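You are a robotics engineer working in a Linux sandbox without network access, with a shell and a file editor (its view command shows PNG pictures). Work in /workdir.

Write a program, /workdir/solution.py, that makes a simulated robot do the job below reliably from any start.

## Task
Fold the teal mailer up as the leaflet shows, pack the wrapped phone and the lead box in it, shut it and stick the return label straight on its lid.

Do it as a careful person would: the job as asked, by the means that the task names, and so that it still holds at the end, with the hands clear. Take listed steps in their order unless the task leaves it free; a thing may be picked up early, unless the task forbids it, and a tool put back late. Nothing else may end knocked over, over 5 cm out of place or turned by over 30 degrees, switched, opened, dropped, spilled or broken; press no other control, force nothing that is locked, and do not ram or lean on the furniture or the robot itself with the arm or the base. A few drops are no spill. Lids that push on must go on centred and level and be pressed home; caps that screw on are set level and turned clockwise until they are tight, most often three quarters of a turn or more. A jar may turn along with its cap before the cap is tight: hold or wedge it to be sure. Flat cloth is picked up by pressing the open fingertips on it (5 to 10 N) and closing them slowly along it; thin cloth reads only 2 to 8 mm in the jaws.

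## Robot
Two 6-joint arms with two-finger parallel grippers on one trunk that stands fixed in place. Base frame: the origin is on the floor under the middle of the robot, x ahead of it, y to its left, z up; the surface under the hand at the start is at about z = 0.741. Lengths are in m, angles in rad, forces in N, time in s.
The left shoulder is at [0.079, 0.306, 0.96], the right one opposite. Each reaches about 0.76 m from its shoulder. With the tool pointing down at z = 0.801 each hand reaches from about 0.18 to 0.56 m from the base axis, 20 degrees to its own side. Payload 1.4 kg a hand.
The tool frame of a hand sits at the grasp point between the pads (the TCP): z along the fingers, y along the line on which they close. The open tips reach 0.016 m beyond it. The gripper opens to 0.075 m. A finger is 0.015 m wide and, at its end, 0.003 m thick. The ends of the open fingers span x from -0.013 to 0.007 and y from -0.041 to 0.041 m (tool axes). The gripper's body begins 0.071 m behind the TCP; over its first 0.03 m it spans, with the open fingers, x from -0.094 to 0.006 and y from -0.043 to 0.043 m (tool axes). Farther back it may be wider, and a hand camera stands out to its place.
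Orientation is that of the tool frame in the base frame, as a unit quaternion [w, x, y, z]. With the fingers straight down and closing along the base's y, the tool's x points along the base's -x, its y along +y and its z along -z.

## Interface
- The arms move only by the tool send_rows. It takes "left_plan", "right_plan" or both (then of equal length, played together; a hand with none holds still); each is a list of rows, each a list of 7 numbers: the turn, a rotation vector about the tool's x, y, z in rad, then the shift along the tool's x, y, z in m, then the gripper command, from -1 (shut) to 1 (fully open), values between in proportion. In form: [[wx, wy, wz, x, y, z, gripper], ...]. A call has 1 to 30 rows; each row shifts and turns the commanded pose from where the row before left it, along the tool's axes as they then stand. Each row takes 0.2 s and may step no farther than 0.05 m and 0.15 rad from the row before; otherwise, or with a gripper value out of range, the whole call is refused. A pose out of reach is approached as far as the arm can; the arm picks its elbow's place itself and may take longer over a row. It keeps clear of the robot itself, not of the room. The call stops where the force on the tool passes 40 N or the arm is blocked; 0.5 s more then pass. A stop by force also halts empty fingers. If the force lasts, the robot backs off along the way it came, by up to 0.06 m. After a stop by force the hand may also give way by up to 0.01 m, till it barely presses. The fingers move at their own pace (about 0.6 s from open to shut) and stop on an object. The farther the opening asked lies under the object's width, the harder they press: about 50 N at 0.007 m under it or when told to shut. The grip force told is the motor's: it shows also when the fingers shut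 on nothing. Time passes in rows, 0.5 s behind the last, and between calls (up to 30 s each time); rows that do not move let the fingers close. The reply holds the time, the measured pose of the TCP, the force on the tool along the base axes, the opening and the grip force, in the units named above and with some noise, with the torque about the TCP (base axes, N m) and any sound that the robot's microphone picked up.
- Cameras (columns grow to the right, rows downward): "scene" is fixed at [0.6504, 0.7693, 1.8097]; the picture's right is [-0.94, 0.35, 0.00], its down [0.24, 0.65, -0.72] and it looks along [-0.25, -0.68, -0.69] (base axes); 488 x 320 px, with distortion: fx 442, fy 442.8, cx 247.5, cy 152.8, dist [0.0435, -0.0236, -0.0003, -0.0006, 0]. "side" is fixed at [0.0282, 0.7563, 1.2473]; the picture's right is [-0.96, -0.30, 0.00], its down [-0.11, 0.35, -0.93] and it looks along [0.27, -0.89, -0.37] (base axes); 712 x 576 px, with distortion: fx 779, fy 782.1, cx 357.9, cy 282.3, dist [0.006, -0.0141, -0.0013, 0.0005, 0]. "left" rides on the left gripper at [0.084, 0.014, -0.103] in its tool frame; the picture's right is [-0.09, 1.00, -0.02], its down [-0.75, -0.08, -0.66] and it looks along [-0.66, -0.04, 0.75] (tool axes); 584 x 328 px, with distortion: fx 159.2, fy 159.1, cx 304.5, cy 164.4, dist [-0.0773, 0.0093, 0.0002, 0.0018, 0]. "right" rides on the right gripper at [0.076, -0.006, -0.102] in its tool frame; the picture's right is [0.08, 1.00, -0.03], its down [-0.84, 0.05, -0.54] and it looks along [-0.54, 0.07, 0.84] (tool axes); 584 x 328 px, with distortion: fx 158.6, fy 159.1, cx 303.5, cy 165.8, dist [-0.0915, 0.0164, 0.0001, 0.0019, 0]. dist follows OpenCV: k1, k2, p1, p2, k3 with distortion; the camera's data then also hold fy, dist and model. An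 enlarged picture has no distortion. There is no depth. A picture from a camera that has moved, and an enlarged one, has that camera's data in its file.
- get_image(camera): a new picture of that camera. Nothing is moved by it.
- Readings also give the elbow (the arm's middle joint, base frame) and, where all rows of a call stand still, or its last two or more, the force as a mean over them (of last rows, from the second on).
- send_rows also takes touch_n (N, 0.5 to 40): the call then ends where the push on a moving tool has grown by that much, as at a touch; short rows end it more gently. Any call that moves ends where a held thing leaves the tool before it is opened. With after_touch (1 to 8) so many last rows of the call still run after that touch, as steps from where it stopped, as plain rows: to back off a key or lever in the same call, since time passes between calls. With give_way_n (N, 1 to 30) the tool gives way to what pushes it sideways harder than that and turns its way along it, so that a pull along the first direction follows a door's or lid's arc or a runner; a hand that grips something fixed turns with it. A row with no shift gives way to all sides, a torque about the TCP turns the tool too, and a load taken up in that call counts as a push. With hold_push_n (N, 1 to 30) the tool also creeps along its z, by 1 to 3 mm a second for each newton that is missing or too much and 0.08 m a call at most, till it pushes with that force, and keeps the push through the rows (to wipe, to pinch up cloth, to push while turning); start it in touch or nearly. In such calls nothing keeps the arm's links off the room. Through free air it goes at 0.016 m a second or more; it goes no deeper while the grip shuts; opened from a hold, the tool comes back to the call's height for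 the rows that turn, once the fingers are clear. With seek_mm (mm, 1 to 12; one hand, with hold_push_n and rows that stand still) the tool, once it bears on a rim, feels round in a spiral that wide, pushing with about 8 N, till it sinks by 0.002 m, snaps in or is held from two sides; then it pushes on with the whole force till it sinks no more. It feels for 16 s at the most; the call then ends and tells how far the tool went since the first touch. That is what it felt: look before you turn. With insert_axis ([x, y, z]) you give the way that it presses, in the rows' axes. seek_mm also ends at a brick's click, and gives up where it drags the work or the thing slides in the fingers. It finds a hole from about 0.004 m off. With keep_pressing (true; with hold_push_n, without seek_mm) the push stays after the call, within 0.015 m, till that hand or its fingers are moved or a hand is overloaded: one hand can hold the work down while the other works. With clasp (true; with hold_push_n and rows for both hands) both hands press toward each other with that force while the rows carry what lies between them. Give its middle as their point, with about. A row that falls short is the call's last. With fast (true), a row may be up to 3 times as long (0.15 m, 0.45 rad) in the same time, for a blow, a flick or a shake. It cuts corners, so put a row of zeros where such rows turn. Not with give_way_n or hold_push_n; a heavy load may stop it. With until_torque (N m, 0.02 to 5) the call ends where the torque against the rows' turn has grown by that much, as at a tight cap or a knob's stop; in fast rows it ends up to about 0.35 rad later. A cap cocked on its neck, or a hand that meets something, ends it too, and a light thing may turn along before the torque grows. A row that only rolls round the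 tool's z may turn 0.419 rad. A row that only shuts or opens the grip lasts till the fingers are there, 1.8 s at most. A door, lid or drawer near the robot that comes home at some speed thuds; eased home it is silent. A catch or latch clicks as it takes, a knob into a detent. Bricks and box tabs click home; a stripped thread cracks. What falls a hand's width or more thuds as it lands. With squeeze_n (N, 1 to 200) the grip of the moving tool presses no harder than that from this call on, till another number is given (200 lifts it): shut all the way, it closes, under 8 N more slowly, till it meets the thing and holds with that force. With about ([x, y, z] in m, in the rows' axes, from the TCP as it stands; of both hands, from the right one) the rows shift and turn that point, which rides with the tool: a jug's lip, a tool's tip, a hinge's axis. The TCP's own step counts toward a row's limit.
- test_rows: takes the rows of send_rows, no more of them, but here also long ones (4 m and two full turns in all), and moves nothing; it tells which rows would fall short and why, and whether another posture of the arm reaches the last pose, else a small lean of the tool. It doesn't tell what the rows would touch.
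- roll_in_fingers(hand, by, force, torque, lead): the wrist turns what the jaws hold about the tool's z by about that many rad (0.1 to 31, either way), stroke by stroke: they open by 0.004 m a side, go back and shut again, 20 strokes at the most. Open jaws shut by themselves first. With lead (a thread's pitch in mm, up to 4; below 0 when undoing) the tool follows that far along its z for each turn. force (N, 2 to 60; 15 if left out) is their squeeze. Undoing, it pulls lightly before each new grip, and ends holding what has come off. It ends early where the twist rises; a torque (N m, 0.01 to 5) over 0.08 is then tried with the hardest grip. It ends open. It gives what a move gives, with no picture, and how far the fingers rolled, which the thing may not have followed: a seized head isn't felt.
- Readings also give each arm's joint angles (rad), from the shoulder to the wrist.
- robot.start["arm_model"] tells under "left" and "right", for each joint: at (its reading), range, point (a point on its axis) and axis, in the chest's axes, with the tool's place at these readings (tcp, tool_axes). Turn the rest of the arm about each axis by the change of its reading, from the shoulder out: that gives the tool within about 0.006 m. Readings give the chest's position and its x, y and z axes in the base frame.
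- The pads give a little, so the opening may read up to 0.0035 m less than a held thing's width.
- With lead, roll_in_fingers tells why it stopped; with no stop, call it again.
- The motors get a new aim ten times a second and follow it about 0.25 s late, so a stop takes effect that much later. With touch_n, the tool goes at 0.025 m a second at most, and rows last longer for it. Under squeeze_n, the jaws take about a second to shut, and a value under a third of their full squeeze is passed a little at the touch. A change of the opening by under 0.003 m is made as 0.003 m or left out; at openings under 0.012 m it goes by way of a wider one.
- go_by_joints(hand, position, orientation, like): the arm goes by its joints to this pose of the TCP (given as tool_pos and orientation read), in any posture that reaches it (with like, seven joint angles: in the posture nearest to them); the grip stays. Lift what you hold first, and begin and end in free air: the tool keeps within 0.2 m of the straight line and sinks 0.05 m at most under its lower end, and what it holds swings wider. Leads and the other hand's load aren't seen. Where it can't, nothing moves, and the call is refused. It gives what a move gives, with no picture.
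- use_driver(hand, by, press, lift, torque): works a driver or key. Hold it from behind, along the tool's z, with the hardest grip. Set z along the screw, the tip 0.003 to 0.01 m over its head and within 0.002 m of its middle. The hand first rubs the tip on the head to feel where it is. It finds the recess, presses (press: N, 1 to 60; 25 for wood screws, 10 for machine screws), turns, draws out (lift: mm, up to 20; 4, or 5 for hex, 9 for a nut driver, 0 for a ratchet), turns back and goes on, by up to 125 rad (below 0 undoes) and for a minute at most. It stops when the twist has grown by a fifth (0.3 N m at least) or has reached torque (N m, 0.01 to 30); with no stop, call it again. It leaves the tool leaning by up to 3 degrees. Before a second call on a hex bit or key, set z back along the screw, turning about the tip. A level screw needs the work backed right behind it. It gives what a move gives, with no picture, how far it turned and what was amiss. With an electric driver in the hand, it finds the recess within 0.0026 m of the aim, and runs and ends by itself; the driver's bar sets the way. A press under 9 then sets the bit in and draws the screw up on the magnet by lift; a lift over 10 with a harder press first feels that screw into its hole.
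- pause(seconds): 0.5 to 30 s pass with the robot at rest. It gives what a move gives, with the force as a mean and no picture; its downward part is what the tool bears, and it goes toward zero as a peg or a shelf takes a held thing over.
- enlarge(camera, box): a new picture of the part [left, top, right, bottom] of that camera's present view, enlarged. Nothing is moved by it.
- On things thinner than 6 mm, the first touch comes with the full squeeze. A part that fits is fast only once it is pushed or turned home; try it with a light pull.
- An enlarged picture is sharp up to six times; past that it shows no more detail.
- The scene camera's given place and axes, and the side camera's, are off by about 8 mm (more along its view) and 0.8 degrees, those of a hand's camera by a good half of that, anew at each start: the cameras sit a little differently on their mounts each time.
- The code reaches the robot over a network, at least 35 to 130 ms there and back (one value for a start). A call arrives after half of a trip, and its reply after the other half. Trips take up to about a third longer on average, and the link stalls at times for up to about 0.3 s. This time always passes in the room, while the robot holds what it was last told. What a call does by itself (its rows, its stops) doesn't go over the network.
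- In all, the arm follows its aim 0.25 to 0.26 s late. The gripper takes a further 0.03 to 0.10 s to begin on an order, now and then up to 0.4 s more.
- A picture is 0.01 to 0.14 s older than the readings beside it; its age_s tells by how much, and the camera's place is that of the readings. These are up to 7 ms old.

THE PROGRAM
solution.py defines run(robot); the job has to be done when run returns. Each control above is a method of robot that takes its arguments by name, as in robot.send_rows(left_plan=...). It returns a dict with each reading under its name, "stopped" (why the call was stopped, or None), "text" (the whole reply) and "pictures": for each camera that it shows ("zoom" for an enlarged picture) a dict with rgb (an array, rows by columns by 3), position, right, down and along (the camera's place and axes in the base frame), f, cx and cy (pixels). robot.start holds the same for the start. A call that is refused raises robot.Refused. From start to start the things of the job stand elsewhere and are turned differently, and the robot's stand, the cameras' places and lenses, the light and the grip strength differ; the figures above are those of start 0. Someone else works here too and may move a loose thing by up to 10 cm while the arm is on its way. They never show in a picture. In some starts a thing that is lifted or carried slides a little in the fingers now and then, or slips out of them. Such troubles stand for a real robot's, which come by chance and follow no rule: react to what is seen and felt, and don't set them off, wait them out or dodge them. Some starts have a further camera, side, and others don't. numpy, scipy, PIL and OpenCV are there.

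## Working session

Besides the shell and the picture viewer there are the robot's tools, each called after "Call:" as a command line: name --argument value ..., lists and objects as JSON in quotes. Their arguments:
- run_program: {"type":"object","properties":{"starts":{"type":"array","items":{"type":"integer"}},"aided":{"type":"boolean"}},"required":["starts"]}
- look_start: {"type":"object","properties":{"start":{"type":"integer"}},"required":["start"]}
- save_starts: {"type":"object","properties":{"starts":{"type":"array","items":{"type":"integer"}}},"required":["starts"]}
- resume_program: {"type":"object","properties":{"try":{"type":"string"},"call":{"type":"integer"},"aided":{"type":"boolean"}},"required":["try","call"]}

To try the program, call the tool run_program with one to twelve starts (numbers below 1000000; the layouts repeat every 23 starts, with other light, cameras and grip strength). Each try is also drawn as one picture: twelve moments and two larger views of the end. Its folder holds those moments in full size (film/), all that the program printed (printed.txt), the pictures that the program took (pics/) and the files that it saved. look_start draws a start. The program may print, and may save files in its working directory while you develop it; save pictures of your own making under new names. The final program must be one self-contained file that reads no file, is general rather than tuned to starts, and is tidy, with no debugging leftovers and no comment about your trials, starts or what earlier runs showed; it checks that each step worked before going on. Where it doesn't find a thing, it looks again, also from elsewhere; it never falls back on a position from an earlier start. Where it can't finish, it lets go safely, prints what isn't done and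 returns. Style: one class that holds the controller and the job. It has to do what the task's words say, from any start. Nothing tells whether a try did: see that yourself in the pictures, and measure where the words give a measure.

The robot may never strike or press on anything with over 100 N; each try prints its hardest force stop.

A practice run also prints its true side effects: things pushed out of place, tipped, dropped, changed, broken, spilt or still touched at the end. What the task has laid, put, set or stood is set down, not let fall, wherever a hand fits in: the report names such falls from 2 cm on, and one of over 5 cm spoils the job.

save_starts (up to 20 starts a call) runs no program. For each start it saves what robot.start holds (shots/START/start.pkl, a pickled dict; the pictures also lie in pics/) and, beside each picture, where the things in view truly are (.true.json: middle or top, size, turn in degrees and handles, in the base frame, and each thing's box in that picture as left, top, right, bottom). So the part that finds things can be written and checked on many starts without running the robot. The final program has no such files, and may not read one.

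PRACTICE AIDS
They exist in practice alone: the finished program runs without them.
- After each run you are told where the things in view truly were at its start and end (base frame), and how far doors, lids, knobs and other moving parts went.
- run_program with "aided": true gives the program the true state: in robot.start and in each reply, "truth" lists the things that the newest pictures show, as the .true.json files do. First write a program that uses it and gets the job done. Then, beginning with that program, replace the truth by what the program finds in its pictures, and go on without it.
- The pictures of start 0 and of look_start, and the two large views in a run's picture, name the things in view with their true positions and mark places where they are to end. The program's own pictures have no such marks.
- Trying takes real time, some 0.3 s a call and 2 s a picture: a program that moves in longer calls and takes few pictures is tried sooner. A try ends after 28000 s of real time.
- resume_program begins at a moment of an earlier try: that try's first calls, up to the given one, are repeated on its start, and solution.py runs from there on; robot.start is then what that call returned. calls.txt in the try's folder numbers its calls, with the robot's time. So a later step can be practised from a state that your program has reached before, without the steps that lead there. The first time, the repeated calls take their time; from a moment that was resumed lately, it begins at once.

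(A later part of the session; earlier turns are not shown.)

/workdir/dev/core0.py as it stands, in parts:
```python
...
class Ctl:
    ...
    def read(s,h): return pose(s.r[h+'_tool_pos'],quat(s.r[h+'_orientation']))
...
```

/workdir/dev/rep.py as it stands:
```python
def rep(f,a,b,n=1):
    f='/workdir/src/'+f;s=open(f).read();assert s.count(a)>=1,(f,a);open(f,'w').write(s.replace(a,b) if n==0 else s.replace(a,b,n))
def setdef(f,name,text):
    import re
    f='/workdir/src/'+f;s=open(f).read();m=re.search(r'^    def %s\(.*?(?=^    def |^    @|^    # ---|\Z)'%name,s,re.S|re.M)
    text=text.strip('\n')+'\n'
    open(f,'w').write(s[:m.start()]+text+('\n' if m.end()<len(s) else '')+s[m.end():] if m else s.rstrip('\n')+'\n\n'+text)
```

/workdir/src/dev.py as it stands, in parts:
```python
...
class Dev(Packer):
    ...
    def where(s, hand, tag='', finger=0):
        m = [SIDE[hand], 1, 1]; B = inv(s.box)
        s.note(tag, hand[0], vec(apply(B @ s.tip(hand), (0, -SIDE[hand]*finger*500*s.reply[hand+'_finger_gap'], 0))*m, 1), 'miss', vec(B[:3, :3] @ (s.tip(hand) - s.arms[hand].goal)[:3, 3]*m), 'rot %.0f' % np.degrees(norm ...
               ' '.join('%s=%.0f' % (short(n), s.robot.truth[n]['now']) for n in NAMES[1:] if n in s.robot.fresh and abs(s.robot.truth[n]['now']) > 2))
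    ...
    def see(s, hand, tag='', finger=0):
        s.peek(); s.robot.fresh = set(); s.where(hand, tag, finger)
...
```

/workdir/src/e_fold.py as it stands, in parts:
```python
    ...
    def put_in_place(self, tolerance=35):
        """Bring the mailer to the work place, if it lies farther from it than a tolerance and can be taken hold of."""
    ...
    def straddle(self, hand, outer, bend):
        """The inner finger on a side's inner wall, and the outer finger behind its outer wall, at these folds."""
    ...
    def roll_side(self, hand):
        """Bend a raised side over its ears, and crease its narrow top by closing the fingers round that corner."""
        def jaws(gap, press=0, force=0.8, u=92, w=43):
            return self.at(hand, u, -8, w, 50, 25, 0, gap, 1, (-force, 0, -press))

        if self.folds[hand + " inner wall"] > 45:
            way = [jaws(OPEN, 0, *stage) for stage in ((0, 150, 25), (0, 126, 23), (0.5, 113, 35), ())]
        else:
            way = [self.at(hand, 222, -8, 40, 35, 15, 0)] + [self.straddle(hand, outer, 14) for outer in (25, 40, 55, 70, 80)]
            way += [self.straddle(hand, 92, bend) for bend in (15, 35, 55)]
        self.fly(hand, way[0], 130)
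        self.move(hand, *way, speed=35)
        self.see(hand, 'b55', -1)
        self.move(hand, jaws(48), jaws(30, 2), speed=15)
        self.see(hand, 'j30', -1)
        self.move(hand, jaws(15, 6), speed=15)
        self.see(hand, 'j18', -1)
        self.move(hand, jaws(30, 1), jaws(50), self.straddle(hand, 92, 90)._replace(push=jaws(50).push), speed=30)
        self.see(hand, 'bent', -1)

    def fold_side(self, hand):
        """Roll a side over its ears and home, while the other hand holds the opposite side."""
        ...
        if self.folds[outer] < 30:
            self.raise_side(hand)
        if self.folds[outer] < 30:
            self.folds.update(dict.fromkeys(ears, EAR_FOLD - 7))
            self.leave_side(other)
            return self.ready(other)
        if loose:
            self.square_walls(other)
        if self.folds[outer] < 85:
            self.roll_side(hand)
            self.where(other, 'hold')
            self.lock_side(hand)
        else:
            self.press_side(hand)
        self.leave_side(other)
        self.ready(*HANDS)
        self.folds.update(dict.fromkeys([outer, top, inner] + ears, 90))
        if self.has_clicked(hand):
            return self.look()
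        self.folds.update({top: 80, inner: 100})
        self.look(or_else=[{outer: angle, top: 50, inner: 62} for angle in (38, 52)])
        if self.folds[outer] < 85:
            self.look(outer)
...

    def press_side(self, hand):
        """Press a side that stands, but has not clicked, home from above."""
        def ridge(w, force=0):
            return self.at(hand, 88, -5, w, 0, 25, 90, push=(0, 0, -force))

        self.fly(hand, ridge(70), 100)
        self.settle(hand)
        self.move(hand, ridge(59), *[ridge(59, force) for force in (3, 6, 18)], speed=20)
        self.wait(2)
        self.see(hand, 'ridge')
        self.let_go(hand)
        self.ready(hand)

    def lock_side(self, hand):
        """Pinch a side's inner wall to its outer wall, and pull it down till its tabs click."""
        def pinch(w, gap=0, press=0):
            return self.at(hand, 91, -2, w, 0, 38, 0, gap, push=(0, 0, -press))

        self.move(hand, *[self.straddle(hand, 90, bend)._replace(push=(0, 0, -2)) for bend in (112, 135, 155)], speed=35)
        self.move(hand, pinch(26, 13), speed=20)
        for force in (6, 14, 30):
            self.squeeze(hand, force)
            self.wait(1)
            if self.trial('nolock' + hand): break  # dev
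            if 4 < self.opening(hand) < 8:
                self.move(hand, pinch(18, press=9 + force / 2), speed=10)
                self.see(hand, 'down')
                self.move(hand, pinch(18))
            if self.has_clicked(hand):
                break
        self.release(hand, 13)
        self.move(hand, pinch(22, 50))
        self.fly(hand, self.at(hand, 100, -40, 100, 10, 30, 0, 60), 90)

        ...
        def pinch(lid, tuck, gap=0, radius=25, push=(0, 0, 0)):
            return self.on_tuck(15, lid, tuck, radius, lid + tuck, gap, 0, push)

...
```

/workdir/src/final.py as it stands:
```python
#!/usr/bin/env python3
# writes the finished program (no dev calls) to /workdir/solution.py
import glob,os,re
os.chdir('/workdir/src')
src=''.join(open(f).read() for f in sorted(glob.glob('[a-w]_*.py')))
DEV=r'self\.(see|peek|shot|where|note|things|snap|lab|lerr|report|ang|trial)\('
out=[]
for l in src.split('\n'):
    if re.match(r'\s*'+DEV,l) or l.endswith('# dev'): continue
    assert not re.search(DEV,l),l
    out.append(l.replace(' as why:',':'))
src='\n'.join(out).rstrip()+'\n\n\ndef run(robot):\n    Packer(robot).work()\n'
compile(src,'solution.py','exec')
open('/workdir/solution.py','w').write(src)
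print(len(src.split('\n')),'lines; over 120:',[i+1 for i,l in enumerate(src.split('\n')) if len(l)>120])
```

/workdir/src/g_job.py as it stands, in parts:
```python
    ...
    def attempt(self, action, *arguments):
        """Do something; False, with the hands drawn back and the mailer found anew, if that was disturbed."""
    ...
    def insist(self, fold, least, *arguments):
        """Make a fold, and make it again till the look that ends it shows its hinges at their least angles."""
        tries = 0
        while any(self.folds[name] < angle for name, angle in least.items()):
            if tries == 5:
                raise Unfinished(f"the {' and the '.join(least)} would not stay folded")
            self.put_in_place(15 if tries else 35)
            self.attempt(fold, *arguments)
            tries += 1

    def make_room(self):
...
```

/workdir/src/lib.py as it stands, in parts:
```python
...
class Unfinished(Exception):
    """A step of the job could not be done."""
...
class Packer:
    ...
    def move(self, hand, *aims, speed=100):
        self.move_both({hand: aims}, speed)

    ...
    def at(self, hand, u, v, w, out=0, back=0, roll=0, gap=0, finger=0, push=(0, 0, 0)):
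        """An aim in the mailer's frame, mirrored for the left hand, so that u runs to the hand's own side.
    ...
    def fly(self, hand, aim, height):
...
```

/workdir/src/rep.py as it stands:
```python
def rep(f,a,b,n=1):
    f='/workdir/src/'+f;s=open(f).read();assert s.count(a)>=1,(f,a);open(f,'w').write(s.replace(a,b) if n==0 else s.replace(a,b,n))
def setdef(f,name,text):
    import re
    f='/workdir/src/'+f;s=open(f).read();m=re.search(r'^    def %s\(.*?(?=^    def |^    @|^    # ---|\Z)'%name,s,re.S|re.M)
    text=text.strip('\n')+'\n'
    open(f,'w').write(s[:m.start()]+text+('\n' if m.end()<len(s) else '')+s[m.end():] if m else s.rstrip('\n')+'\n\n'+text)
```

```bash
cd /workdir/src; cat b_ctl.py; sed -n 275,306p e_fold.py
```

```text
    # ------------------------------------------------------------ kinematics

    def set_up_arm(self, hand):
        model = self.reply["arm_model"][hand]
        chest = np.array(self.reply["chest position"])
        axes = np.array(model["axis"])[JOINTS]
        camera = self.robot.get_image(camera=hand)["pictures"][hand]
        self.arms[hand] = SimpleNamespace(
            zero=np.array(model["at"])[JOINTS], limits=np.array(model["range"])[JOINTS].T,
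            points=1e3 * (np.array(model["point"])[JOINTS] + chest), axes=axes / norm(axes, axis=1)[:, None],
            tool=pose(1e3 * (model["tcp"] + chest), squared(model["tool_axes"])) @ TIP,
            mount=inv(self.read_pose(hand)) @ self.camera_pose(camera),
            lens=(camera["f"], np.array([camera["cx"], camera["cy"]]), np.array(camera["rgb"].shape[1::-1])),
            errors=np.zeros((5, 6)), base=np.eye(4), gap=OPEN, source=None)
        self.resync(hand)

    def read_pose(self, hand):
        w, x, y, z = self.reply[hand + "_orientation"]
        axes = Rotation.from_quat([x, y, z, w]).as_matrix()
        return pose(1e3 * np.array(self.reply[hand + "_tool_pos"]), axes) @ TIP

    def read_joints(self, hand):
        return np.array(self.reply[hand + "_joint angles"])[JOINTS]

    def resync(self, hand):
        """Take the arm's measured state as the commanded one, as the robot does after a stop."""
        arm = self.arms[hand]
        arm.command, arm.joints, arm.sent = self.read_pose(hand), self.read_joints(hand), self.read_joints(hand)
        arm.sense, arm.push, arm.astray = np.zeros(6), np.zeros(3), False
        arm.goal = self.tip(hand)

    def chain(self, hand, joints):
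        """The pose of an ideal arm's hand, and a point and the direction of each joint's axis."""
        arm = self.arms[hand]
        turn, shift, points, axes = np.eye(3), np.zeros(3), np.zeros((6, 3)), np.zeros((6, 3))
        for i in range(6):
            points[i], axes[i] = turn @ arm.points[i] + shift, turn @ arm.axes[i]
            turn = turn @ rot(arm.axes[i] * (joints[i] - arm.zero[i]))
            shift = points[i] - turn @ arm.points[i]
        return pose(shift, turn) @ arm.tool, points, axes

    def jacobian(self, hand, joints):
        frame, points, axes = self.chain(hand, joints)
        return np.vstack([np.cross(axes, frame[:3, 3] - points).T, axes.T])

    def error_terms(self, hand, joints, sense):
        """What the joints' errors are proportional to: one, load, travel, way of the last move."""
        frame, points, axes = self.chain(hand, joints)
        centres = np.vstack([(points[1:-1] + points[2:]) / 2, apply(frame, (-40, 0, -106))])
        load = np.zeros(6)
        for i in range(1, 6):
            moment = LINK_MASS[i - 1:] @ (centres[i - 1:] - points[i])
            load[i] = 9.81e-3 * (axes[i, 1] * moment[0] - axes[i, 0] * moment[1])
        return np.array([np.ones(6), load, joints - self.arms[hand].zero, sense])

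    def tip(self, hand, joints=None):
        """Where the hand truly is at these joint readings (the present ones if left out)."""
        arm = self.arms[hand]
        joints = self.read_joints(hand) if joints is None else joints
        offsets = (arm.errors[:4] * self.error_terms(hand, joints, arm.sense)).sum(0)
        return arm.base @ self.chain(hand, joints + offsets)[0]

    def rough_joints(self, hand, goal):
        mirror = np.array([1, SIDE[hand], 1])
        wrist = mirror * (apply(goal, WRIST) - self.arms[hand].points[0])
        swing = np.arctan2(wrist[1], wrist[0])
        x, _, z = (mirror * goal[:3, :3].T) @ rot([0, 0, swing])
        pitch = np.arctan2(z[0], -z[2])
        level = -np.array([np.cos(pitch), 0, np.sin(pitch)])
        return [swing, 0.4, 2, np.pi - 2.4 - pitch, np.arccos(z[1]), np.arctan2(x @ np.cross(z, level), x @ level)]

    def solve(self, hand, goal, joints=None):
        """Joint readings that put the hand at a pose; at a joint's limit the orientation gives way."""
        arm = self.arms[hand]
        low, high = arm.limits[0] + 0.05, arm.limits[1] - 0.05
        low[2] = 0.7 * STRETCHED
        joints = np.clip(self.rough_joints(hand, goal) if joints is None else joints, low, high)
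        weight = np.array([1, 1, 1, 30, 30, 30])
        for _ in range(30):
            now = self.tip(hand, joints)
            miss = weight * np.r_[(goal - now)[:3, 3], log(goal[:3, :3] @ now[:3, :3].T)]
            slope = weight[:, None] * self.jacobian(hand, joints)
            for _ in range(2):
                step = np.linalg.solve(slope.T @ slope + np.eye(6), slope.T @ miss)
                slope = slope * ~((joints <= low) & (step < 0) | (joints >= high) & (step > 0))
            joints = np.clip(joints + step / max(1, abs(step).max() / 0.4), low, high)
            if abs(step).max() < 1e-3:
                break
        return joints

    @staticmethod
    def bulk(aim):
        """Points on a hand's fingers, body and camera."""
        finger = FINGER + (0, aim.gap / 2, 0)
        return apply(aim.pose, np.vstack([finger, finger * (1, -1, 1), HAND_BODY]))

    def shortfall(self, hand, goal, push=(0, 0, 0)):
        """By how many mm plus degrees a pose lies beyond easy reach, or too near the robot's stand."""
        joints = self.solve(hand, goal)
        miss = untwist(inv(goal) @ self.tip(hand, joints))
        frame, points, _ = self.chain(hand, joints + push @ self.jacobian(hand, joints)[:3] / STIFFNESS)
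        cramped = max(0, 25 - clearance(apply(frame, HAND_BODY), *STAND), 78 - clearance(points[3:4], *STAND))
        return norm(miss[:3]) + np.degrees(norm(miss[3:]) + max(0, STRETCHED - joints[2])) + cramped

    # ------------------------------------------------------------ motion

    def call(self, control, **arguments):
        self.reply = getattr(self.robot, control)(**arguments)
        self.clicks += self.reply["text"].count("click")

    def move(self, hand, *aims, speed=100):
        self.move_both({hand: aims}, speed)

    def move_both(self, paths, speed=100):
        """Take hands through aims on straight lines, in step; nothing moves if one of them is out of reach."""
        states = {hand: dict(vars(self.arms[hand])) for hand in paths}
        tracks = {hand: [] for hand in paths}
        try:
            for aims in zip(*paths.values()):
                legs = {hand: aim if isinstance(aim, Aim) else Aim(aim) for hand, aim in zip(paths, aims)}
                count = max(self.row_count(hand, aim, speed) for hand, aim in legs.items())
                for hand, aim in legs.items():
                    tracks[hand] += self.track(hand, aim, count)
        except OutOfReach:
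            for hand, state in states.items():
                vars(self.arms[hand]).update(state)
            raise
        self.send({hand: self.commands(hand, track) for hand, track in tracks.items()})

    def row_count(self, hand, aim, speed):
        arm = self.arms[hand]
        change = untwist(inv(arm.goal) @ aim.pose)
        closing = 0 if aim.gap is None else abs(aim.gap - arm.gap)
        return int(np.ceil(max(0.5, norm(change[:3]) / (0.2 * speed), closing / min(20, 0.4 * speed),
                               norm(change[3:]) / min(0.13, 0.05 + speed / 2500), norm(aim.push - arm.push) / 4)))

    def track(self, hand, aim, count):
        """Joints, their step, the extra command against friction and load, and the gap, row by row."""
        arm = self.arms[hand]
        start, first = arm.goal, arm.joints
        gap = arm.gap if aim.gap is None else aim.gap
        wide = norm(log(start[:3, :3].T @ aim.pose[:3, :3])) > 1.2
        last = self.solve(hand, aim.pose) if wide else None
        rows = []
        for share in np.arange(1, count + 1) / count:
            goal = blend(start, aim.pose, share)
            if wide and share < 1:
                goal[:3, :3] = self.tip(hand, first + share * (last - first))[:3, :3]
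            step = self.solve(hand, goal, arm.joints) - arm.joints if not np.allclose(start, aim.pose) else np.zeros(6)
            arm.joints = arm.joints + step
            if norm((self.tip(hand, arm.joints) - goal)[:3, 3]) > 25:
                raise OutOfReach(f"a place is out of the {hand} arm's reach")
            arm.sense = np.clip(arm.sense + np.clip(step / 0.0015, -1.2, 1.2), -1, 1)
            push = arm.push + share * (aim.push - arm.push)
            extra = arm.sense * DEAD_BAND + push @ self.jacobian(hand, arm.joints)[:3] / STIFFNESS
            rows.append((arm.joints, step, extra, arm.gap + share * (gap - arm.gap)))
        arm.goal, arm.gap, arm.push = aim.pose, gap, np.array(aim.push, float)
        return rows

    def commands(self, hand, track):
        """Commanded joints and gaps; the wrist is led by its lag, and each call is eased out."""
        rows = []
        for k, (joints, step, extra, gap) in enumerate(track):
            if k == len(track) - 1 or len(rows) % 30 == 28:
                rows += [(joints + extra - (0.3 - LAG * 2 / 3) * step, gap), (joints + extra, gap)]
            else:
                rows.append((joints + extra + LAG * (step + track[k + 1][1]) / 2, gap))
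        return rows

    def send(self, plans):
        """Play commanded joints and gaps as rows; go on where a row falls short or a grip is lost."""
        rows, marks = {hand: [] for hand in plans}, []
        for index, steps in enumerate(zip(*plans.values())):
            starts, ends = {hand: self.arms[hand].command @ inv(TIP) for hand in plans}, {}
            for hand, (joints, _) in zip(plans, steps):
                low, high = self.arms[hand].limits
                self.arms[hand].sent = np.clip(joints, low + 0.015, high - 0.015)
                self.arms[hand].command = self.chain(hand, self.arms[hand].sent)[0]
                ends[hand] = self.arms[hand].command @ inv(TIP)
            changes = [untwist(inv(starts[hand]) @ ends[hand]) for hand in plans]
            parts = 1 + int(max(max(norm(c[:3]) / 49, norm(c[3:]) / 0.149) for c in changes))
            stops = [{hand: blend(starts[hand], ends[hand], k / parts) for hand in plans} for k in range(parts + 1)]
            for before, after in zip(stops, stops[1:]):
                marks.append((index, after))
                for hand, (_, gap) in zip(plans, steps):
                    change = untwist(inv(before[hand]) @ after[hand])
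                    rows[hand].append(np.r_[change[3:], change[:3] / 1e3, 2 * gap / OPEN - 1].clip(-1, 1).tolist())
        for k in range(0, len(marks), 30):
            self.call("send_rows", **{hand + "_plan": rows[hand][k:k + 30] for hand in plans})
            slip = re.search(r"row (\d+).*left the tool", self.reply["text"])
            short = re.search(r"(left|right) hand out of reach.*?row (\d+)", self.reply["text"])
            if slip:
                index, rest = marks[k + int(slip[1]) - 1][0], {}
                for hand, arm in self.arms.items():
                    arm.command = self.read_pose(hand)
                    rest[hand] = plans.get(hand, [(arm.sent, arm.gap)] * (marks[-1][0] + 1))[index:]
                return self.send(rest)
            if self.reply["stopped"]:
                for hand in HANDS:
                    self.resync(hand)
                raise Disturbed("a hand met something")
            if short:
                index, reached = marks[k + int(short[2]) - 1]
                for hand in plans:
                    self.arms[hand].command, self.arms[hand].astray = reached[hand] @ TIP, True
                return self.send({hand: plan[index + 1:] for hand, plan in plans.items()})

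    def settle(self, hand, tolerance=1.2):
        """Work off what friction has left between a free hand and its goal."""
        arm = self.arms[hand]
        trim = np.zeros(6)
        for _ in range(7):
            miss = arm.joints - self.read_joints(hand)
            if norm(self.jacobian(hand, arm.joints)[:3] @ miss) < tolerance:
                break
            sense = np.where(abs(miss) > 0.002, np.sign(miss), arm.sense)
            trim = np.where(sense == arm.sense, trim + 0.8 * miss * (abs(miss) > 0.002), 0).clip(-0.03, 0.03)
            arm.sense = sense
            self.send({hand: [(arm.joints + sense * DEAD_BAND + trim, arm.gap)] * 2})

    def grip(self, hand, gap):
        arm = self.arms[hand]
        self.move(hand, Aim(arm.goal, gap, arm.push))

    def squeeze(self, hand, force, gap=0):
        """Close the fingers with a limited force."""
        self.arms[hand].gap = gap
        self.call("send_rows", **{hand + "_plan": [[0] * 6 + [2 * gap / OPEN - 1]] * 2}, squeeze_n=force)

    def release(self, hand, gap):
        self.squeeze(hand, 200, gap)
        self.arms[hand].source = None

    def opening(self, hand):
        return 1e3 * self.reply[hand + "_finger_gap"]

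    def wait(self, seconds):
        self.call("pause", seconds=seconds)

    def at(self, hand, u, v, w, out=0, back=0, roll=0, gap=0, finger=0, push=(0, 0, 0)):
        """An aim in the mailer's frame, mirrored for the left hand, so that u runs to the hand's own side.

        The wrist leans by `out` to that side and by `back` toward the front; `roll` turns the camera
        to that side. The place is that of the outer (finger 1) or inner (-1) pad's end, or of their middle.
        """
        sign = SIDE[hand]
        frame = self.box @ pose((sign * u, v, w), ry(sign * out) @ rx(back) @ rz(sign * roll) @ DOWN)
        return Aim(frame @ pose((0, sign * finger * gap / 2, 0)), gap,
                   self.box[:3, :3] @ np.multiply(push, (sign, 1, 1)))

    def recommand(self, hand):
        """Make the robot's commanded pose for a free hand the one reckoned here, if the two have parted."""
        arm = self.arms[hand]
        if not arm.astray and norm((self.tip(hand) - arm.goal)[:3, 3]) < 12:
            return
        self.note('astray', hand, arm.astray, (self.tip(hand) - arm.goal)[:3, 3])
        tool = arm.command @ inv(TIP)
        try:
            self.call("go_by_joints", hand=hand, like=np.insert(arm.sent, 2, 0).tolist(),
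                      position=(tool[:3, 3] / 1e3).tolist(),
                      orientation=np.roll(Rotation.from_matrix(tool[:3, :3]).as_quat(), 1).tolist())
        except self.robot.Refused as why:
            self.note('refused', why)
            arm.command = self.chain(hand, self.read_joints(hand) + arm.sense * DEAD_BAND)[0]
        arm.astray = False

    def flight(self, start, aim, height):
        """The aims that lead up to a height over the table, across, and down to an aim."""
        over = [raised(frame, max(0, self.box[2, 3] + height - frame[2, 3])) for frame in (start, aim.pose)]
        return [Aim(over[0]), Aim(over[1], aim.gap), aim]

    def fly(self, hand, aim, height):
        arm = self.arms[hand]
        aims = self.flight(arm.goal, aim, height)
        if not np.allclose(aims[0].pose, arm.goal) or arm.push.any():
            self.move(hand, aims[0], speed=200)
        self.recommand(hand)
        self.move(hand, *aims, speed=200)
        if arm.astray:
            self.recommand(hand)

    def passable(self, hand, aims):
        """Whether the robot finds that a hand would get through some aims; nothing moves."""
        arm = self.arms[hand]
        state = dict(vars(arm))
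        try:
            track = [row for aim in aims for row in self.track(hand, aim, self.row_count(hand, aim, 200))]
        except OutOfReach:
            return False
        finally:
            vars(arm).update(state)
        stops = [arm.command] + [self.chain(hand, track[round(k)][0])[0] for k in np.linspace(0, len(track) - 1, 30)]
        changes = [untwist(TIP @ inv(before) @ after @ inv(TIP)) for before, after in zip(stops, stops[1:])]
        try:
            answer = self.robot.test_rows(**{hand + "_plan": [[*c[3:], *c[:3] / 1e3, 0] for c in changes]})["text"]
        except self.robot.Refused as why:
            self.note('refused', why)
            return False
        self.note(answer[:150])
        return "every row is in reach" in answer

    def rest_pose(self, hand):
        sign = SIDE[hand]
        return pose((330, -30 - 290 * sign, self.box[2, 3] + 210), rz(-90) @ ry(20 * sign) @ rx(10) @ DOWN)

    def park(self, hand):
        self.fly(hand, Aim(self.rest_pose(hand)), 180)

        self.move(hand, *[finger(angle) for angle in np.linspace(turn, 60, 5)[1:]], speed=60)
        self.move(hand, beside(finger(60), 45, 40))
        self.folds[name] = 0.57 * turn

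    def wall_grip(self, hand, gap=0, press=0, height=4):
        """An aim with the front wall between the fingers, one of which stands on the base."""
        return self.at(hand, 47, -56 - gap / 12, height, 28, 1.5, 90, gap, push=(0, 0, -press))

    def take_front_wall(self, hand):
        self.fly(hand, self.wall_grip(hand, 40, height=75), 80)
        self.watch(OTHER[hand])
        self.move(hand, self.wall_grip(hand, 40, height=25), self.wall_grip(hand, 13, height=6), speed=60)
        self.settle(hand)
        self.watch(OTHER[hand])
        self.squeeze(hand, 3)
        self.move(hand, self.wall_grip(hand), self.wall_grip(hand, press=8), speed=20)
        self.squeeze(hand, 30)
        self.folds["front wall"] = 88

    def leave_front_wall(self, hand):
        self.move(hand, self.arms[hand].goal)
        self.release(hand, 24)
        self.move(hand, raised(self.arms[hand].goal, 80))

    def flatten_wing(self, hand):
        """Bend a wing back to where it is out of the way of the ear and the side."""
        tilt, fold = self.folds["back wall"] - 87, self.folds[hand + " lid wing"]
        self.move(hand, self.on_wing(hand, 160, 140, 40, 60, tilt), self.on_wing(hand, 118, 120, 33, 60, tilt),
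                  self.on_wing(hand, 118, 120, 33, 13, tilt, fold / 2))
        self.squeeze(hand, 15)
        self.move(hand, *[self.on_wing(hand, 118, 120, 33, 0, 12, angle) for angle in (0, -16, -32)], speed=40)
        self.wait(2)
```

```bash
cd /workdir/src; python3 - <<'E'
from rep import *
rep('g_job.py','''        tries = 0
        while any(self.folds[name] < angle for name, angle in least.items()):
            if tries == 5:
                raise Unfinished(f"the {' and the '.join(least)} would not stay folded")
            self.put_in_place(15 if tries else 35)
            self.attempt(fold, *arguments)
            tries += 1
''','''        tries, smooth = 0, True
        while any(self.folds[name] < angle for name, angle in least.items()):
            if tries == 5:
                raise Unfinished(f"the {' and the '.join(least)} would not stay folded")
            self.put_in_place(35 if smooth else 15)
            smooth = self.attempt(fold, *arguments)
            tries += 1
''')
rep('e_fold.py','''        if self.folds[outer] < 85:
            self.roll_side(hand)
            self.where(other, 'hold')
            self.lock_side(hand)
        else:
            self.press_side(hand)
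''','''        if self.folds[outer] < 85:
            self.roll_side(hand)
            self.where(other, 'hold')
        else:
            self.fly(hand, self.at(hand, 85, -2, 30, 0, 38, 0, 60), 100)
        self.lock_side(hand)
''')
rep('e_fold.py','''        self.see(hand, 'bent', -1)
''','''        self.see(hand, 'bent', -1)
        self.move(hand, *[self.straddle(hand, 90, bend)._replace(push=(0, 0, -2)) for bend in (112, 135, 155)], speed=35)
''')
rep('e_fold.py','''        self.move(hand, *[self.straddle(hand, 90, bend)._replace(push=(0, 0, -2)) for bend in (112, 135, 155)], speed=35)
        self.move(hand, pinch(26, 13), speed=20)
''','''        self.move(hand, pinch(26, 13), speed=20)
''')
s=open('e_fold.py').read()
a=s.index('    def press_side'); b=s.index('    def lock_side')
open('e_fold.py','w').write(s[:a]+s[b:])
E
./final.py; cat c_see.py
```

```text
1934 lines; over 120: [136, 984, 996, 1179, 1190, 1293, 1297, 1312, 1368, 1369, 1378, 1440, 1533, 1540, 1636, 1758]
    # ------------------------------------------------------------ sight

    @staticmethod
    def camera_pose(picture):
        return pose(1e3 * np.array(picture["position"]), squared([picture[k] for k in ("right", "down", "along")]))

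    def eye(self, hand):
        arm = self.arms[hand]
        return self.tip(hand) @ arm.mount @ twist(arm.errors[4])

    def view(self, hand, points=None, corner=None):
        """An undistorted picture from a hand's camera, enlarged to hold the given points or one corner."""
        f, centre, size = self.arms[hand].lens
        middle, half = size / 2, size / 2
        if corner is not None:
            middle, half = size * (0.5 + 0.24 * np.array(corner)), 0.26 * size
        if points is not None:
            seen = apply(inv(self.eye(hand)), points)
            pixels = np.clip(f * seen[:, :2] / np.maximum(seen[:, 2:], 10) + centre, 0, size)
            half = size * np.clip(((np.ptp(pixels, axis=0) / 2 + 12) / size).max(), 0.1, 0.5)
            middle = np.clip((pixels.min(0) + pixels.max(0)) / 2, half, size - half)
        box = np.round(np.r_[middle - half, middle + half]).astype(int).tolist()
        picture = self.robot.enlarge(camera=hand, box=box)["pictures"]["zoom"]
        rgb = cv2.GaussianBlur(picture["rgb"].astype(np.float32), (0, 0), 0.7)
        return View(self.eye(hand), picture["f"], np.array([picture["cx"], picture["cy"]]), rgb, *self.find_teal(rgb))

    @staticmethod
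    def find_teal(rgb):
        """How teal each pixel is, and its vote for being card: 1, -1, or 0 where it is too dark to tell."""
        hue = np.log((rgb[..., 1:].mean(2) + 8) / (rgb[..., 0] + 8))
        card = hue > 0.55 * np.median(np.r_[0.5, hue[hue > 0.25]])
        dark = rgb[..., 1] < 0.8 * np.median(np.r_[80, rgb[card, 1]])
        return rgb @ np.float32([-1.25, 0.5, 0.5]), np.float32(np.where(card, 1, dark - 1.0))

    @staticmethod
    def project(view, points):
        seen = apply(inv(view.pose), points)
        return view.f * seen[..., :2] / np.maximum(seen[..., 2:], 1) + view.centre

    @staticmethod
    def sample(image, pixels, outside=np.nan):
        """An image's values at an array of pixels."""
        grid = np.float32(pixels).reshape(-1, pixels.shape[-2], 2)
        values = cv2.remap(image, grid, None, cv2.INTER_LINEAR, borderValue=(outside,) * 3)
        return values.reshape(pixels.shape[:-1] + image.shape[2:])

    def outline(self, names=NAMES, box=None, folds=None):
        """Points along the edges of some of the mailer's panels."""
        chosen = np.isin(EDGES.panel, [NAMES.index(name) for name in names])
        frames = ((self.box if box is None else box) @ panel_frames(self.folds if folds is None else folds))
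        frames = frames[EDGES.panel[chosen]]
        return np.einsum("nij,nj->ni", frames[:, :3, :3], EDGES.place[chosen]) + frames[:, :3, 3]

    def visible_edges(self, view, box, folds):
        """The edge points that a view should show: places, pixels, outward normals there, panels."""
        frames = box @ panel_frames(folds)
        back = inv(frames)
        eyes = (back @ view.pose[:, 3])[:, :3]
        face = np.sign(eyes[EDGES.panel, 2])
        bent = np.array([folds[name] for name in NAMES])[EDGES.hinge] > 35
        broad = abs(eyes[EDGES.panel, 2]) > 0.15 * norm(eyes[EDGES.panel] - EDGES.place, axis=1)
        keep = broad & ((EDGES.hinge == 0) | bent & (face < 0))
        panel = EDGES.panel[keep]
        axes = frames[panel, :3, :3]
        place, tangent, outward = (np.einsum("nij,nj->ni", axes, vectors[keep])
                                   for vectors in (EDGES.place, EDGES.tangent, EDGES.outward))
        place += frames[panel, :3, 3] + CARD * face[keep, None] * axes[:, :, 2]
        local = place @ back[:, :3, :3].transpose(0, 2, 1) + back[:, None, :3, 3]
        share = eyes[:, None, 2] / (eyes[:, None, 2] - local[..., 2] + 1e-9)
        pierced = panel_at(eyes[:, None] + share[..., None] * (local - eyes[:, None]))
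        hidden = ((share > 0) & (share < 0.997) & (pierced == np.arange(len(NAMES))[:, None])).any(0)
        pixel = self.project(view, place)
        normal = (self.project(view, place + tangent) - pixel)[:, ::-1] * (1, -1)
        normal *= np.sign(((self.project(view, place + outward) - pixel) * normal).sum(1))[:, None]
        normal /= norm(normal, axis=1)[:, None] + 1e-9
        keep = ~hidden & (pixel > 3).all(1) & (pixel < np.array(view.teal.shape[::-1]) - 4).all(1)
        return place[keep], pixel[keep], normal[keep], panel[keep]

    def edge_strength(self, view, pixel, normal, reach):
        """How much the picture looks like a teal panel's edge at offsets along the normals."""
        offsets = np.arange(-reach - 2, reach + 2.01, 0.5)
        line = pixel[:, None] + offsets[:, None] * normal[:, None]
        aside = normal[:, None, ::-1] * (1.5, -1.5)
        teal = sum(self.sample(view.teal, line + k * aside) for k in (-1, 0, 1)) / 3
        inside = teal[:, :-8]
        drop = (teal[:, 2:-6] + teal[:, 3:-5] - teal[:, 5:-3] - teal[:, 6:-2]) / 2
        strength = np.nan_to_num(np.maximum(drop, -0.5 * drop))
        return offsets[4:-4], strength, np.nan_to_num(inside)

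    def fit(self, views, box, folds, hinges=(), slack=(15, 15, 1, 0.002, 0.002, 0.1), reaches=(16, 10, 6, 4, 3)):
        """Pull the mailer's pose and some of its folds onto the edges in the views."""
        spread = np.r_[slack, [10] * len(hinges)]
        total, folds = np.zeros(len(spread)), dict(folds)
        result = SimpleNamespace(box=box, folds=folds, count=0, share=0, information=None)
        for reach in reaches:
            matches = [self.match_edges(view, box, folds, hinges, reach) for view in views]
            slope, miss, found = (np.concatenate(part) for part in zip(*matches))
            if found.sum() < 15:
                return result
            step = np.zeros(len(spread))
            for width in (1, 0.5, 0.25, 0.2):
                weight = found / (1 + ((miss - slope @ step) / (width * reach)) ** 2) ** 2
                information = slope.T @ (slope * weight[:, None])
                step = np.linalg.solve(information + np.diag(spread ** -2.0),
                                       slope.T @ (weight * miss) - total / spread ** 2)
            total += step
            box = box @ twist(step)
            for name, change in zip(hinges, step[6:]):
                folds[name] += change
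        close = found & (abs(miss - slope @ step) < 1.5)
        return SimpleNamespace(box=box, folds=folds, count=close.sum(), share=close.mean(), information=information)

    def match_edges(self, view, box, folds, hinges, reach):
        """For each visible edge point: its pixel's rates of change, the offset of its edge, whether one was found."""
        place, pixel, normal, panel = self.visible_edges(view, box, folds)
        if not len(place):
            return np.zeros((0, 6 + len(hinges))), np.zeros(0), np.zeros(0, bool)
        offsets, strength, inside = self.edge_strength(view, pixel, normal, reach)
        peak = (strength[:, 1:-1] >= strength[:, :-2]) & (strength[:, 1:-1] > strength[:, 2:])
        contrast = (strength / (abs(inside) + 15) * (inside > 6))[:, 1:-1] * peak
        best = (np.minimum(contrast, 0.3) * (1 - 0.5 * abs(offsets[1:-1]) / reach)).argmax(1)
        rows = np.arange(len(best))
        before, top, after = (strength[rows, best + k] for k in range(3))
        miss = offsets[best + 1] + np.clip(0.25 * (before - after) / np.minimum(before - 2 * top + after, -1e-6), -1, 1)
        motions = [np.broadcast_to(axis, place.shape) for axis in box[:3, :3].T]
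        motions += [np.cross(axis, place - box[:3, 3]) for axis in box[:3, :3].T]
        frames = box @ panel_frames(folds)
        for name in hinges:
            index, (_, hinge, outward, _) = NAMES.index(name), PANELS[name]
            axis = np.radians(frames[index, :3, :3] @ (outward[1], -outward[0], 0))
            motions.append(np.cross(axis, place - apply(frames[index], (*hinge, 0))) * CARRIES[index, panel, None])
        moved = self.project(view, place + 1e-4 * np.array(motions))
        return 1e4 * ((moved - pixel) * normal).sum(2).T, miss, contrast[rows, best] > 0.07

    def search(self, views, box, reach, turn):
        """The place near a pose where the mailer, folded as it is, best covers the teal in the views."""
        grid = np.array(list(product(np.arange(-205, 210, 15), np.arange(-110, 280, 15), [0])), float)
        grid = grid[panel_at(grid) < 255]
        frames = panel_frames(self.folds)[panel_at(grid)]
        skin = np.einsum("nij,nj->ni", frames[:, :3, :3], grid) + frames[:, :3, 3]
        for _ in range(3):
            shifts = np.array(list(product(*[np.linspace(-reach, reach, 13)] * 2, [0])))
            options = []
            for angle in np.linspace(-turn, turn, 11):
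                turned = box @ pose(axes=rz(angle))
                points = apply(turned, skin) + shifts[:, None]
                cover = sum(self.sample(view.vote, self.project(view, points), 0).mean(1) for view in views)
                options.append((cover.max(), pose(shifts[cover.argmax()]) @ turned))
            box = max(options, key=lambda option: option[0])[1]
            reach, turn = reach / 4, turn / 3.5
        return box

    def cover(self, views, box, folds):
        """The teal area within the mailer's outline in the views, less the area that is not teal."""
        frames, area = box @ panel_frames(folds), 0
        corners = [apply(frame, np.c_[panel.outline, np.zeros(len(panel.outline))])
                   for frame, panel in zip(frames, PANELS.values())]
        for view in views:
            shape = np.zeros(view.vote[::2, ::2].shape, np.float32)
            for points in corners:
                cv2.fillPoly(shape, [np.int32(4 * self.project(view, points).clip(-3e3, 3e3))], 1, shift=3)
            area += (shape * view.vote[::2, ::2]).sum() * (2 * norm((view.pose - box)[:3, 3]) / view.f) ** 2
        return area

    def support(self, views, box, folds):
        """How well the views agree with a state of the mailer, by its outline and its edges."""
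        score = self.cover(views, box, folds) / 1000
        for view in views:
            _, pixel, normal, _ = self.visible_edges(view, box, folds)
            if len(pixel):
                _, strength, inside = self.edge_strength(view, pixel, normal, 3)
                contrast = (strength / (abs(inside) + 15) * (inside > 6)).max(1)
                score += (np.minimum(contrast, 0.2) - 0.07 * abs(self.sample(view.vote, pixel, 0))).sum()
        return score

    def scan(self, views, state, name):
        """The fold of one hinge that the views support best."""
        angles = np.arange(-48, 140, 3.0)
        scores = [self.support(views, state.box, {**state.folds, name: angle}) for angle in angles]
        scores = np.convolve(scores, [0.25, 0.5, 0.25], "valid") - abs(angles[1:-1] - self.folds[name]) / 25
        return angles[1 + scores.argmax()]

    def look(self, *names, hands=HANDS, or_else=()):
        """Find the mailer anew; the named hinges are searched over their range, and other folds are tried too."""
        points = np.vstack([self.outline(folds={**self.folds, **other})
                            for other in (dict.fromkeys(names, 0), dict.fromkeys(names, 90), *or_else)])
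        return self.interpret([self.view(hand, points) for hand in hands], names, or_else)

    def has_moved(self, hand):
        """Whether a hand that overlooks the mailer sees it elsewhere than it was."""
        box, folds = self.box, self.folds
        seen = self.look(hands=[hand]).box
        self.box, self.folds = box, folds
        self.note('watch %.0f' % distance(box, seen))
        return distance(box, seen) > 13

    def watch(self, hand):
        if self.has_moved(hand):
            raise Disturbed("the mailer was moved")

    def interpret(self, views, names, or_else=()):
        def improve(best, boxes, folds, reaches=(16, 10, 6, 4, 3)):
            for box in boxes:
                state = self.fit(views, box, folds, free, reaches=reaches)
                state.merit = self.support(views, state.box, state.folds) + 150 * state.share
                best = state if best is None or state.merit > best.merit else best
            return best

        def around(box):
            return [box @ pose((u, v, 0)) for u, v in product((0, -11, 11), repeat=2)]

        loose = ("front wall", "back wall") if self.folds["right outer wall"] < 85 else ()
        free = [name for name in NAMES if name in names or name in loose and self.folds[name]]
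        found = improve(None, around(self.box), self.folds)
        if found.share < 0.55:
            found = improve(found, around(self.search(views, self.box, 110, 30)), self.folds)
        for other in or_else:
            found = improve(found, around(self.box), {**self.folds, **other})
        for name in names:
            found = improve(found, [found.box], {**found.folds, name: self.scan(views, found, name)}, (8, 5, 3))
        self.box, self.folds = self.level(found.box), found.folds
        return found

    def level(self, box):
        return pose((*box[:2, 3], self.box[2, 3]), rz(heading(box)))

    # ------------------------------------------------------------ calibration

    def sight_blank(self, hand, guess):
        """The flat blank's pose as one hand's camera sees it, with what is needed to calibrate by it."""
        view = self.view(hand, apply(guess, 1.25 * EDGES.place))
        slack = (50, 50, 50, 0.1, 0.1, 0.2)
        found = self.fit([view], guess, self.folds, slack=slack, reaches=(30, 20, 12, 8, 5, 3, 3))
        if found.share < 0.6:
            again = self.fit([view], self.search([view], guess, 130, 40), self.folds, slack=slack,
                             reaches=(30, 20, 12, 8, 5, 3, 3))
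            found = max(found, again, key=lambda result: result.count)
        if found.count < 100 or found.share < 0.45:
            return None
        joints = self.read_joints(hand)
        noise = 0.3 * inv(found.information) + np.diag([0.3] * 3 + [0.001] * 3) ** 2
        return SimpleNamespace(box=found.box, seen=inv(view.pose) @ found.box, joints=joints,
                               terms=self.error_terms(hand, joints, self.arms[hand].sense),
                               weight=np.linalg.cholesky(inv(noise)).T)

    def fit_errors(self, hand, sights):
        """The arm's errors and the blank's pose that explain the sights best, and each sight's misfit."""
        arm = self.arms[hand]

        def unpack(x):
            return x[:30].reshape(5, 6) * ERROR_SIZE, self.box @ twist(x[30:] * (50, 50, 50, 0.003, 0.003, 0.2))

        def misfits(x):
            errors, box = unpack(x)
            mount = arm.mount @ twist(errors[4])
            eyes = [self.chain(hand, s.joints + (errors[:4] * s.terms).sum(0))[0] @ mount for s in sights]
            return np.array([s.weight @ untwist(inv(eye @ s.seen) @ box) for eye, s in zip(eyes, sights)])

        x = np.zeros(36)
        for loss in ("linear", "soft_l1"):
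            x = least_squares(lambda x: np.r_[misfits(x).ravel(), x], x, loss=loss, f_scale=3, max_nfev=6).x
        return (*unpack(x), np.sqrt((misfits(x) ** 2).mean(1)))

    def tour(self, hand):
        """Sights of the blank from many postures of one arm."""
        sign, sights = SIDE[hand], []
        anchor = np.array([np.clip(self.box[0, 3], 320, 420), np.clip(self.box[1, 3], -80, 30), self.box[2, 3]])
        for u, v, w, out, back, roll in POSTURES:
            goal = pose(anchor + (v, -sign * u, w), rz(-90) @ ry(sign * out) @ rx(back) @ rz(sign * roll) @ DOWN)
            goal = min((pose((-nearer, 0, 0)) @ goal for nearer in range(0, 121, 20)),
                       key=lambda frame: max(1, self.shortfall(hand, frame)))
            try:
                self.move(hand, Aim(goal, 0), goal, speed=200)
            except OutOfReach:
                continue
            sight = self.sight_blank(hand, sights[-1].box if sights else self.box)
            sights += [sight] if sight else []
        self.park(hand)
        return sights

    def calibrate_arm(self, hand):
        """Learn an arm's errors; the blank's pose as this arm sees it, or None if the sights disagree."""
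        sights = self.tour(hand)
        while len(sights) >= 9:
            errors, blank, misfit = self.fit_errors(hand, sights)
            self.note("cal", hand, len(sights), misfit.round(1), blank[:3, 3], '%.1f' % heading(blank))
            if misfit.max() < 6:
                self.arms[hand].errors = errors
                self.arms[hand].goal = self.tip(hand, self.arms[hand].joints)
                return blank
            del sights[misfit.argmax()]
        return None

    def calibrate(self):
        """Find the blank, and make both arms agree on its place."""
        self.move_both({hand: [self.rest_pose(hand)] for hand in HANDS}, 200)
        for _ in range(3):
            self.box = self.search([self.view(hand) for hand in HANDS], self.box, 240, 70)
            left, right = blanks = [self.calibrate_arm(hand) for hand in HANDS]
            if left is not None and right is not None and norm((left - right)[:3, 3]) < 35:
                break
        else:
            raise Unfinished("the flat mailer could not be made out")
        middle = blend(left, right, 0.5)
        self.box = pose(middle[:3, 3], rz(heading(middle)))
        for (hand, arm), blank in zip(self.arms.items(), blanks):
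            arm.base = self.box @ inv(blank)
            arm.goal = self.tip(hand, arm.joints)
```

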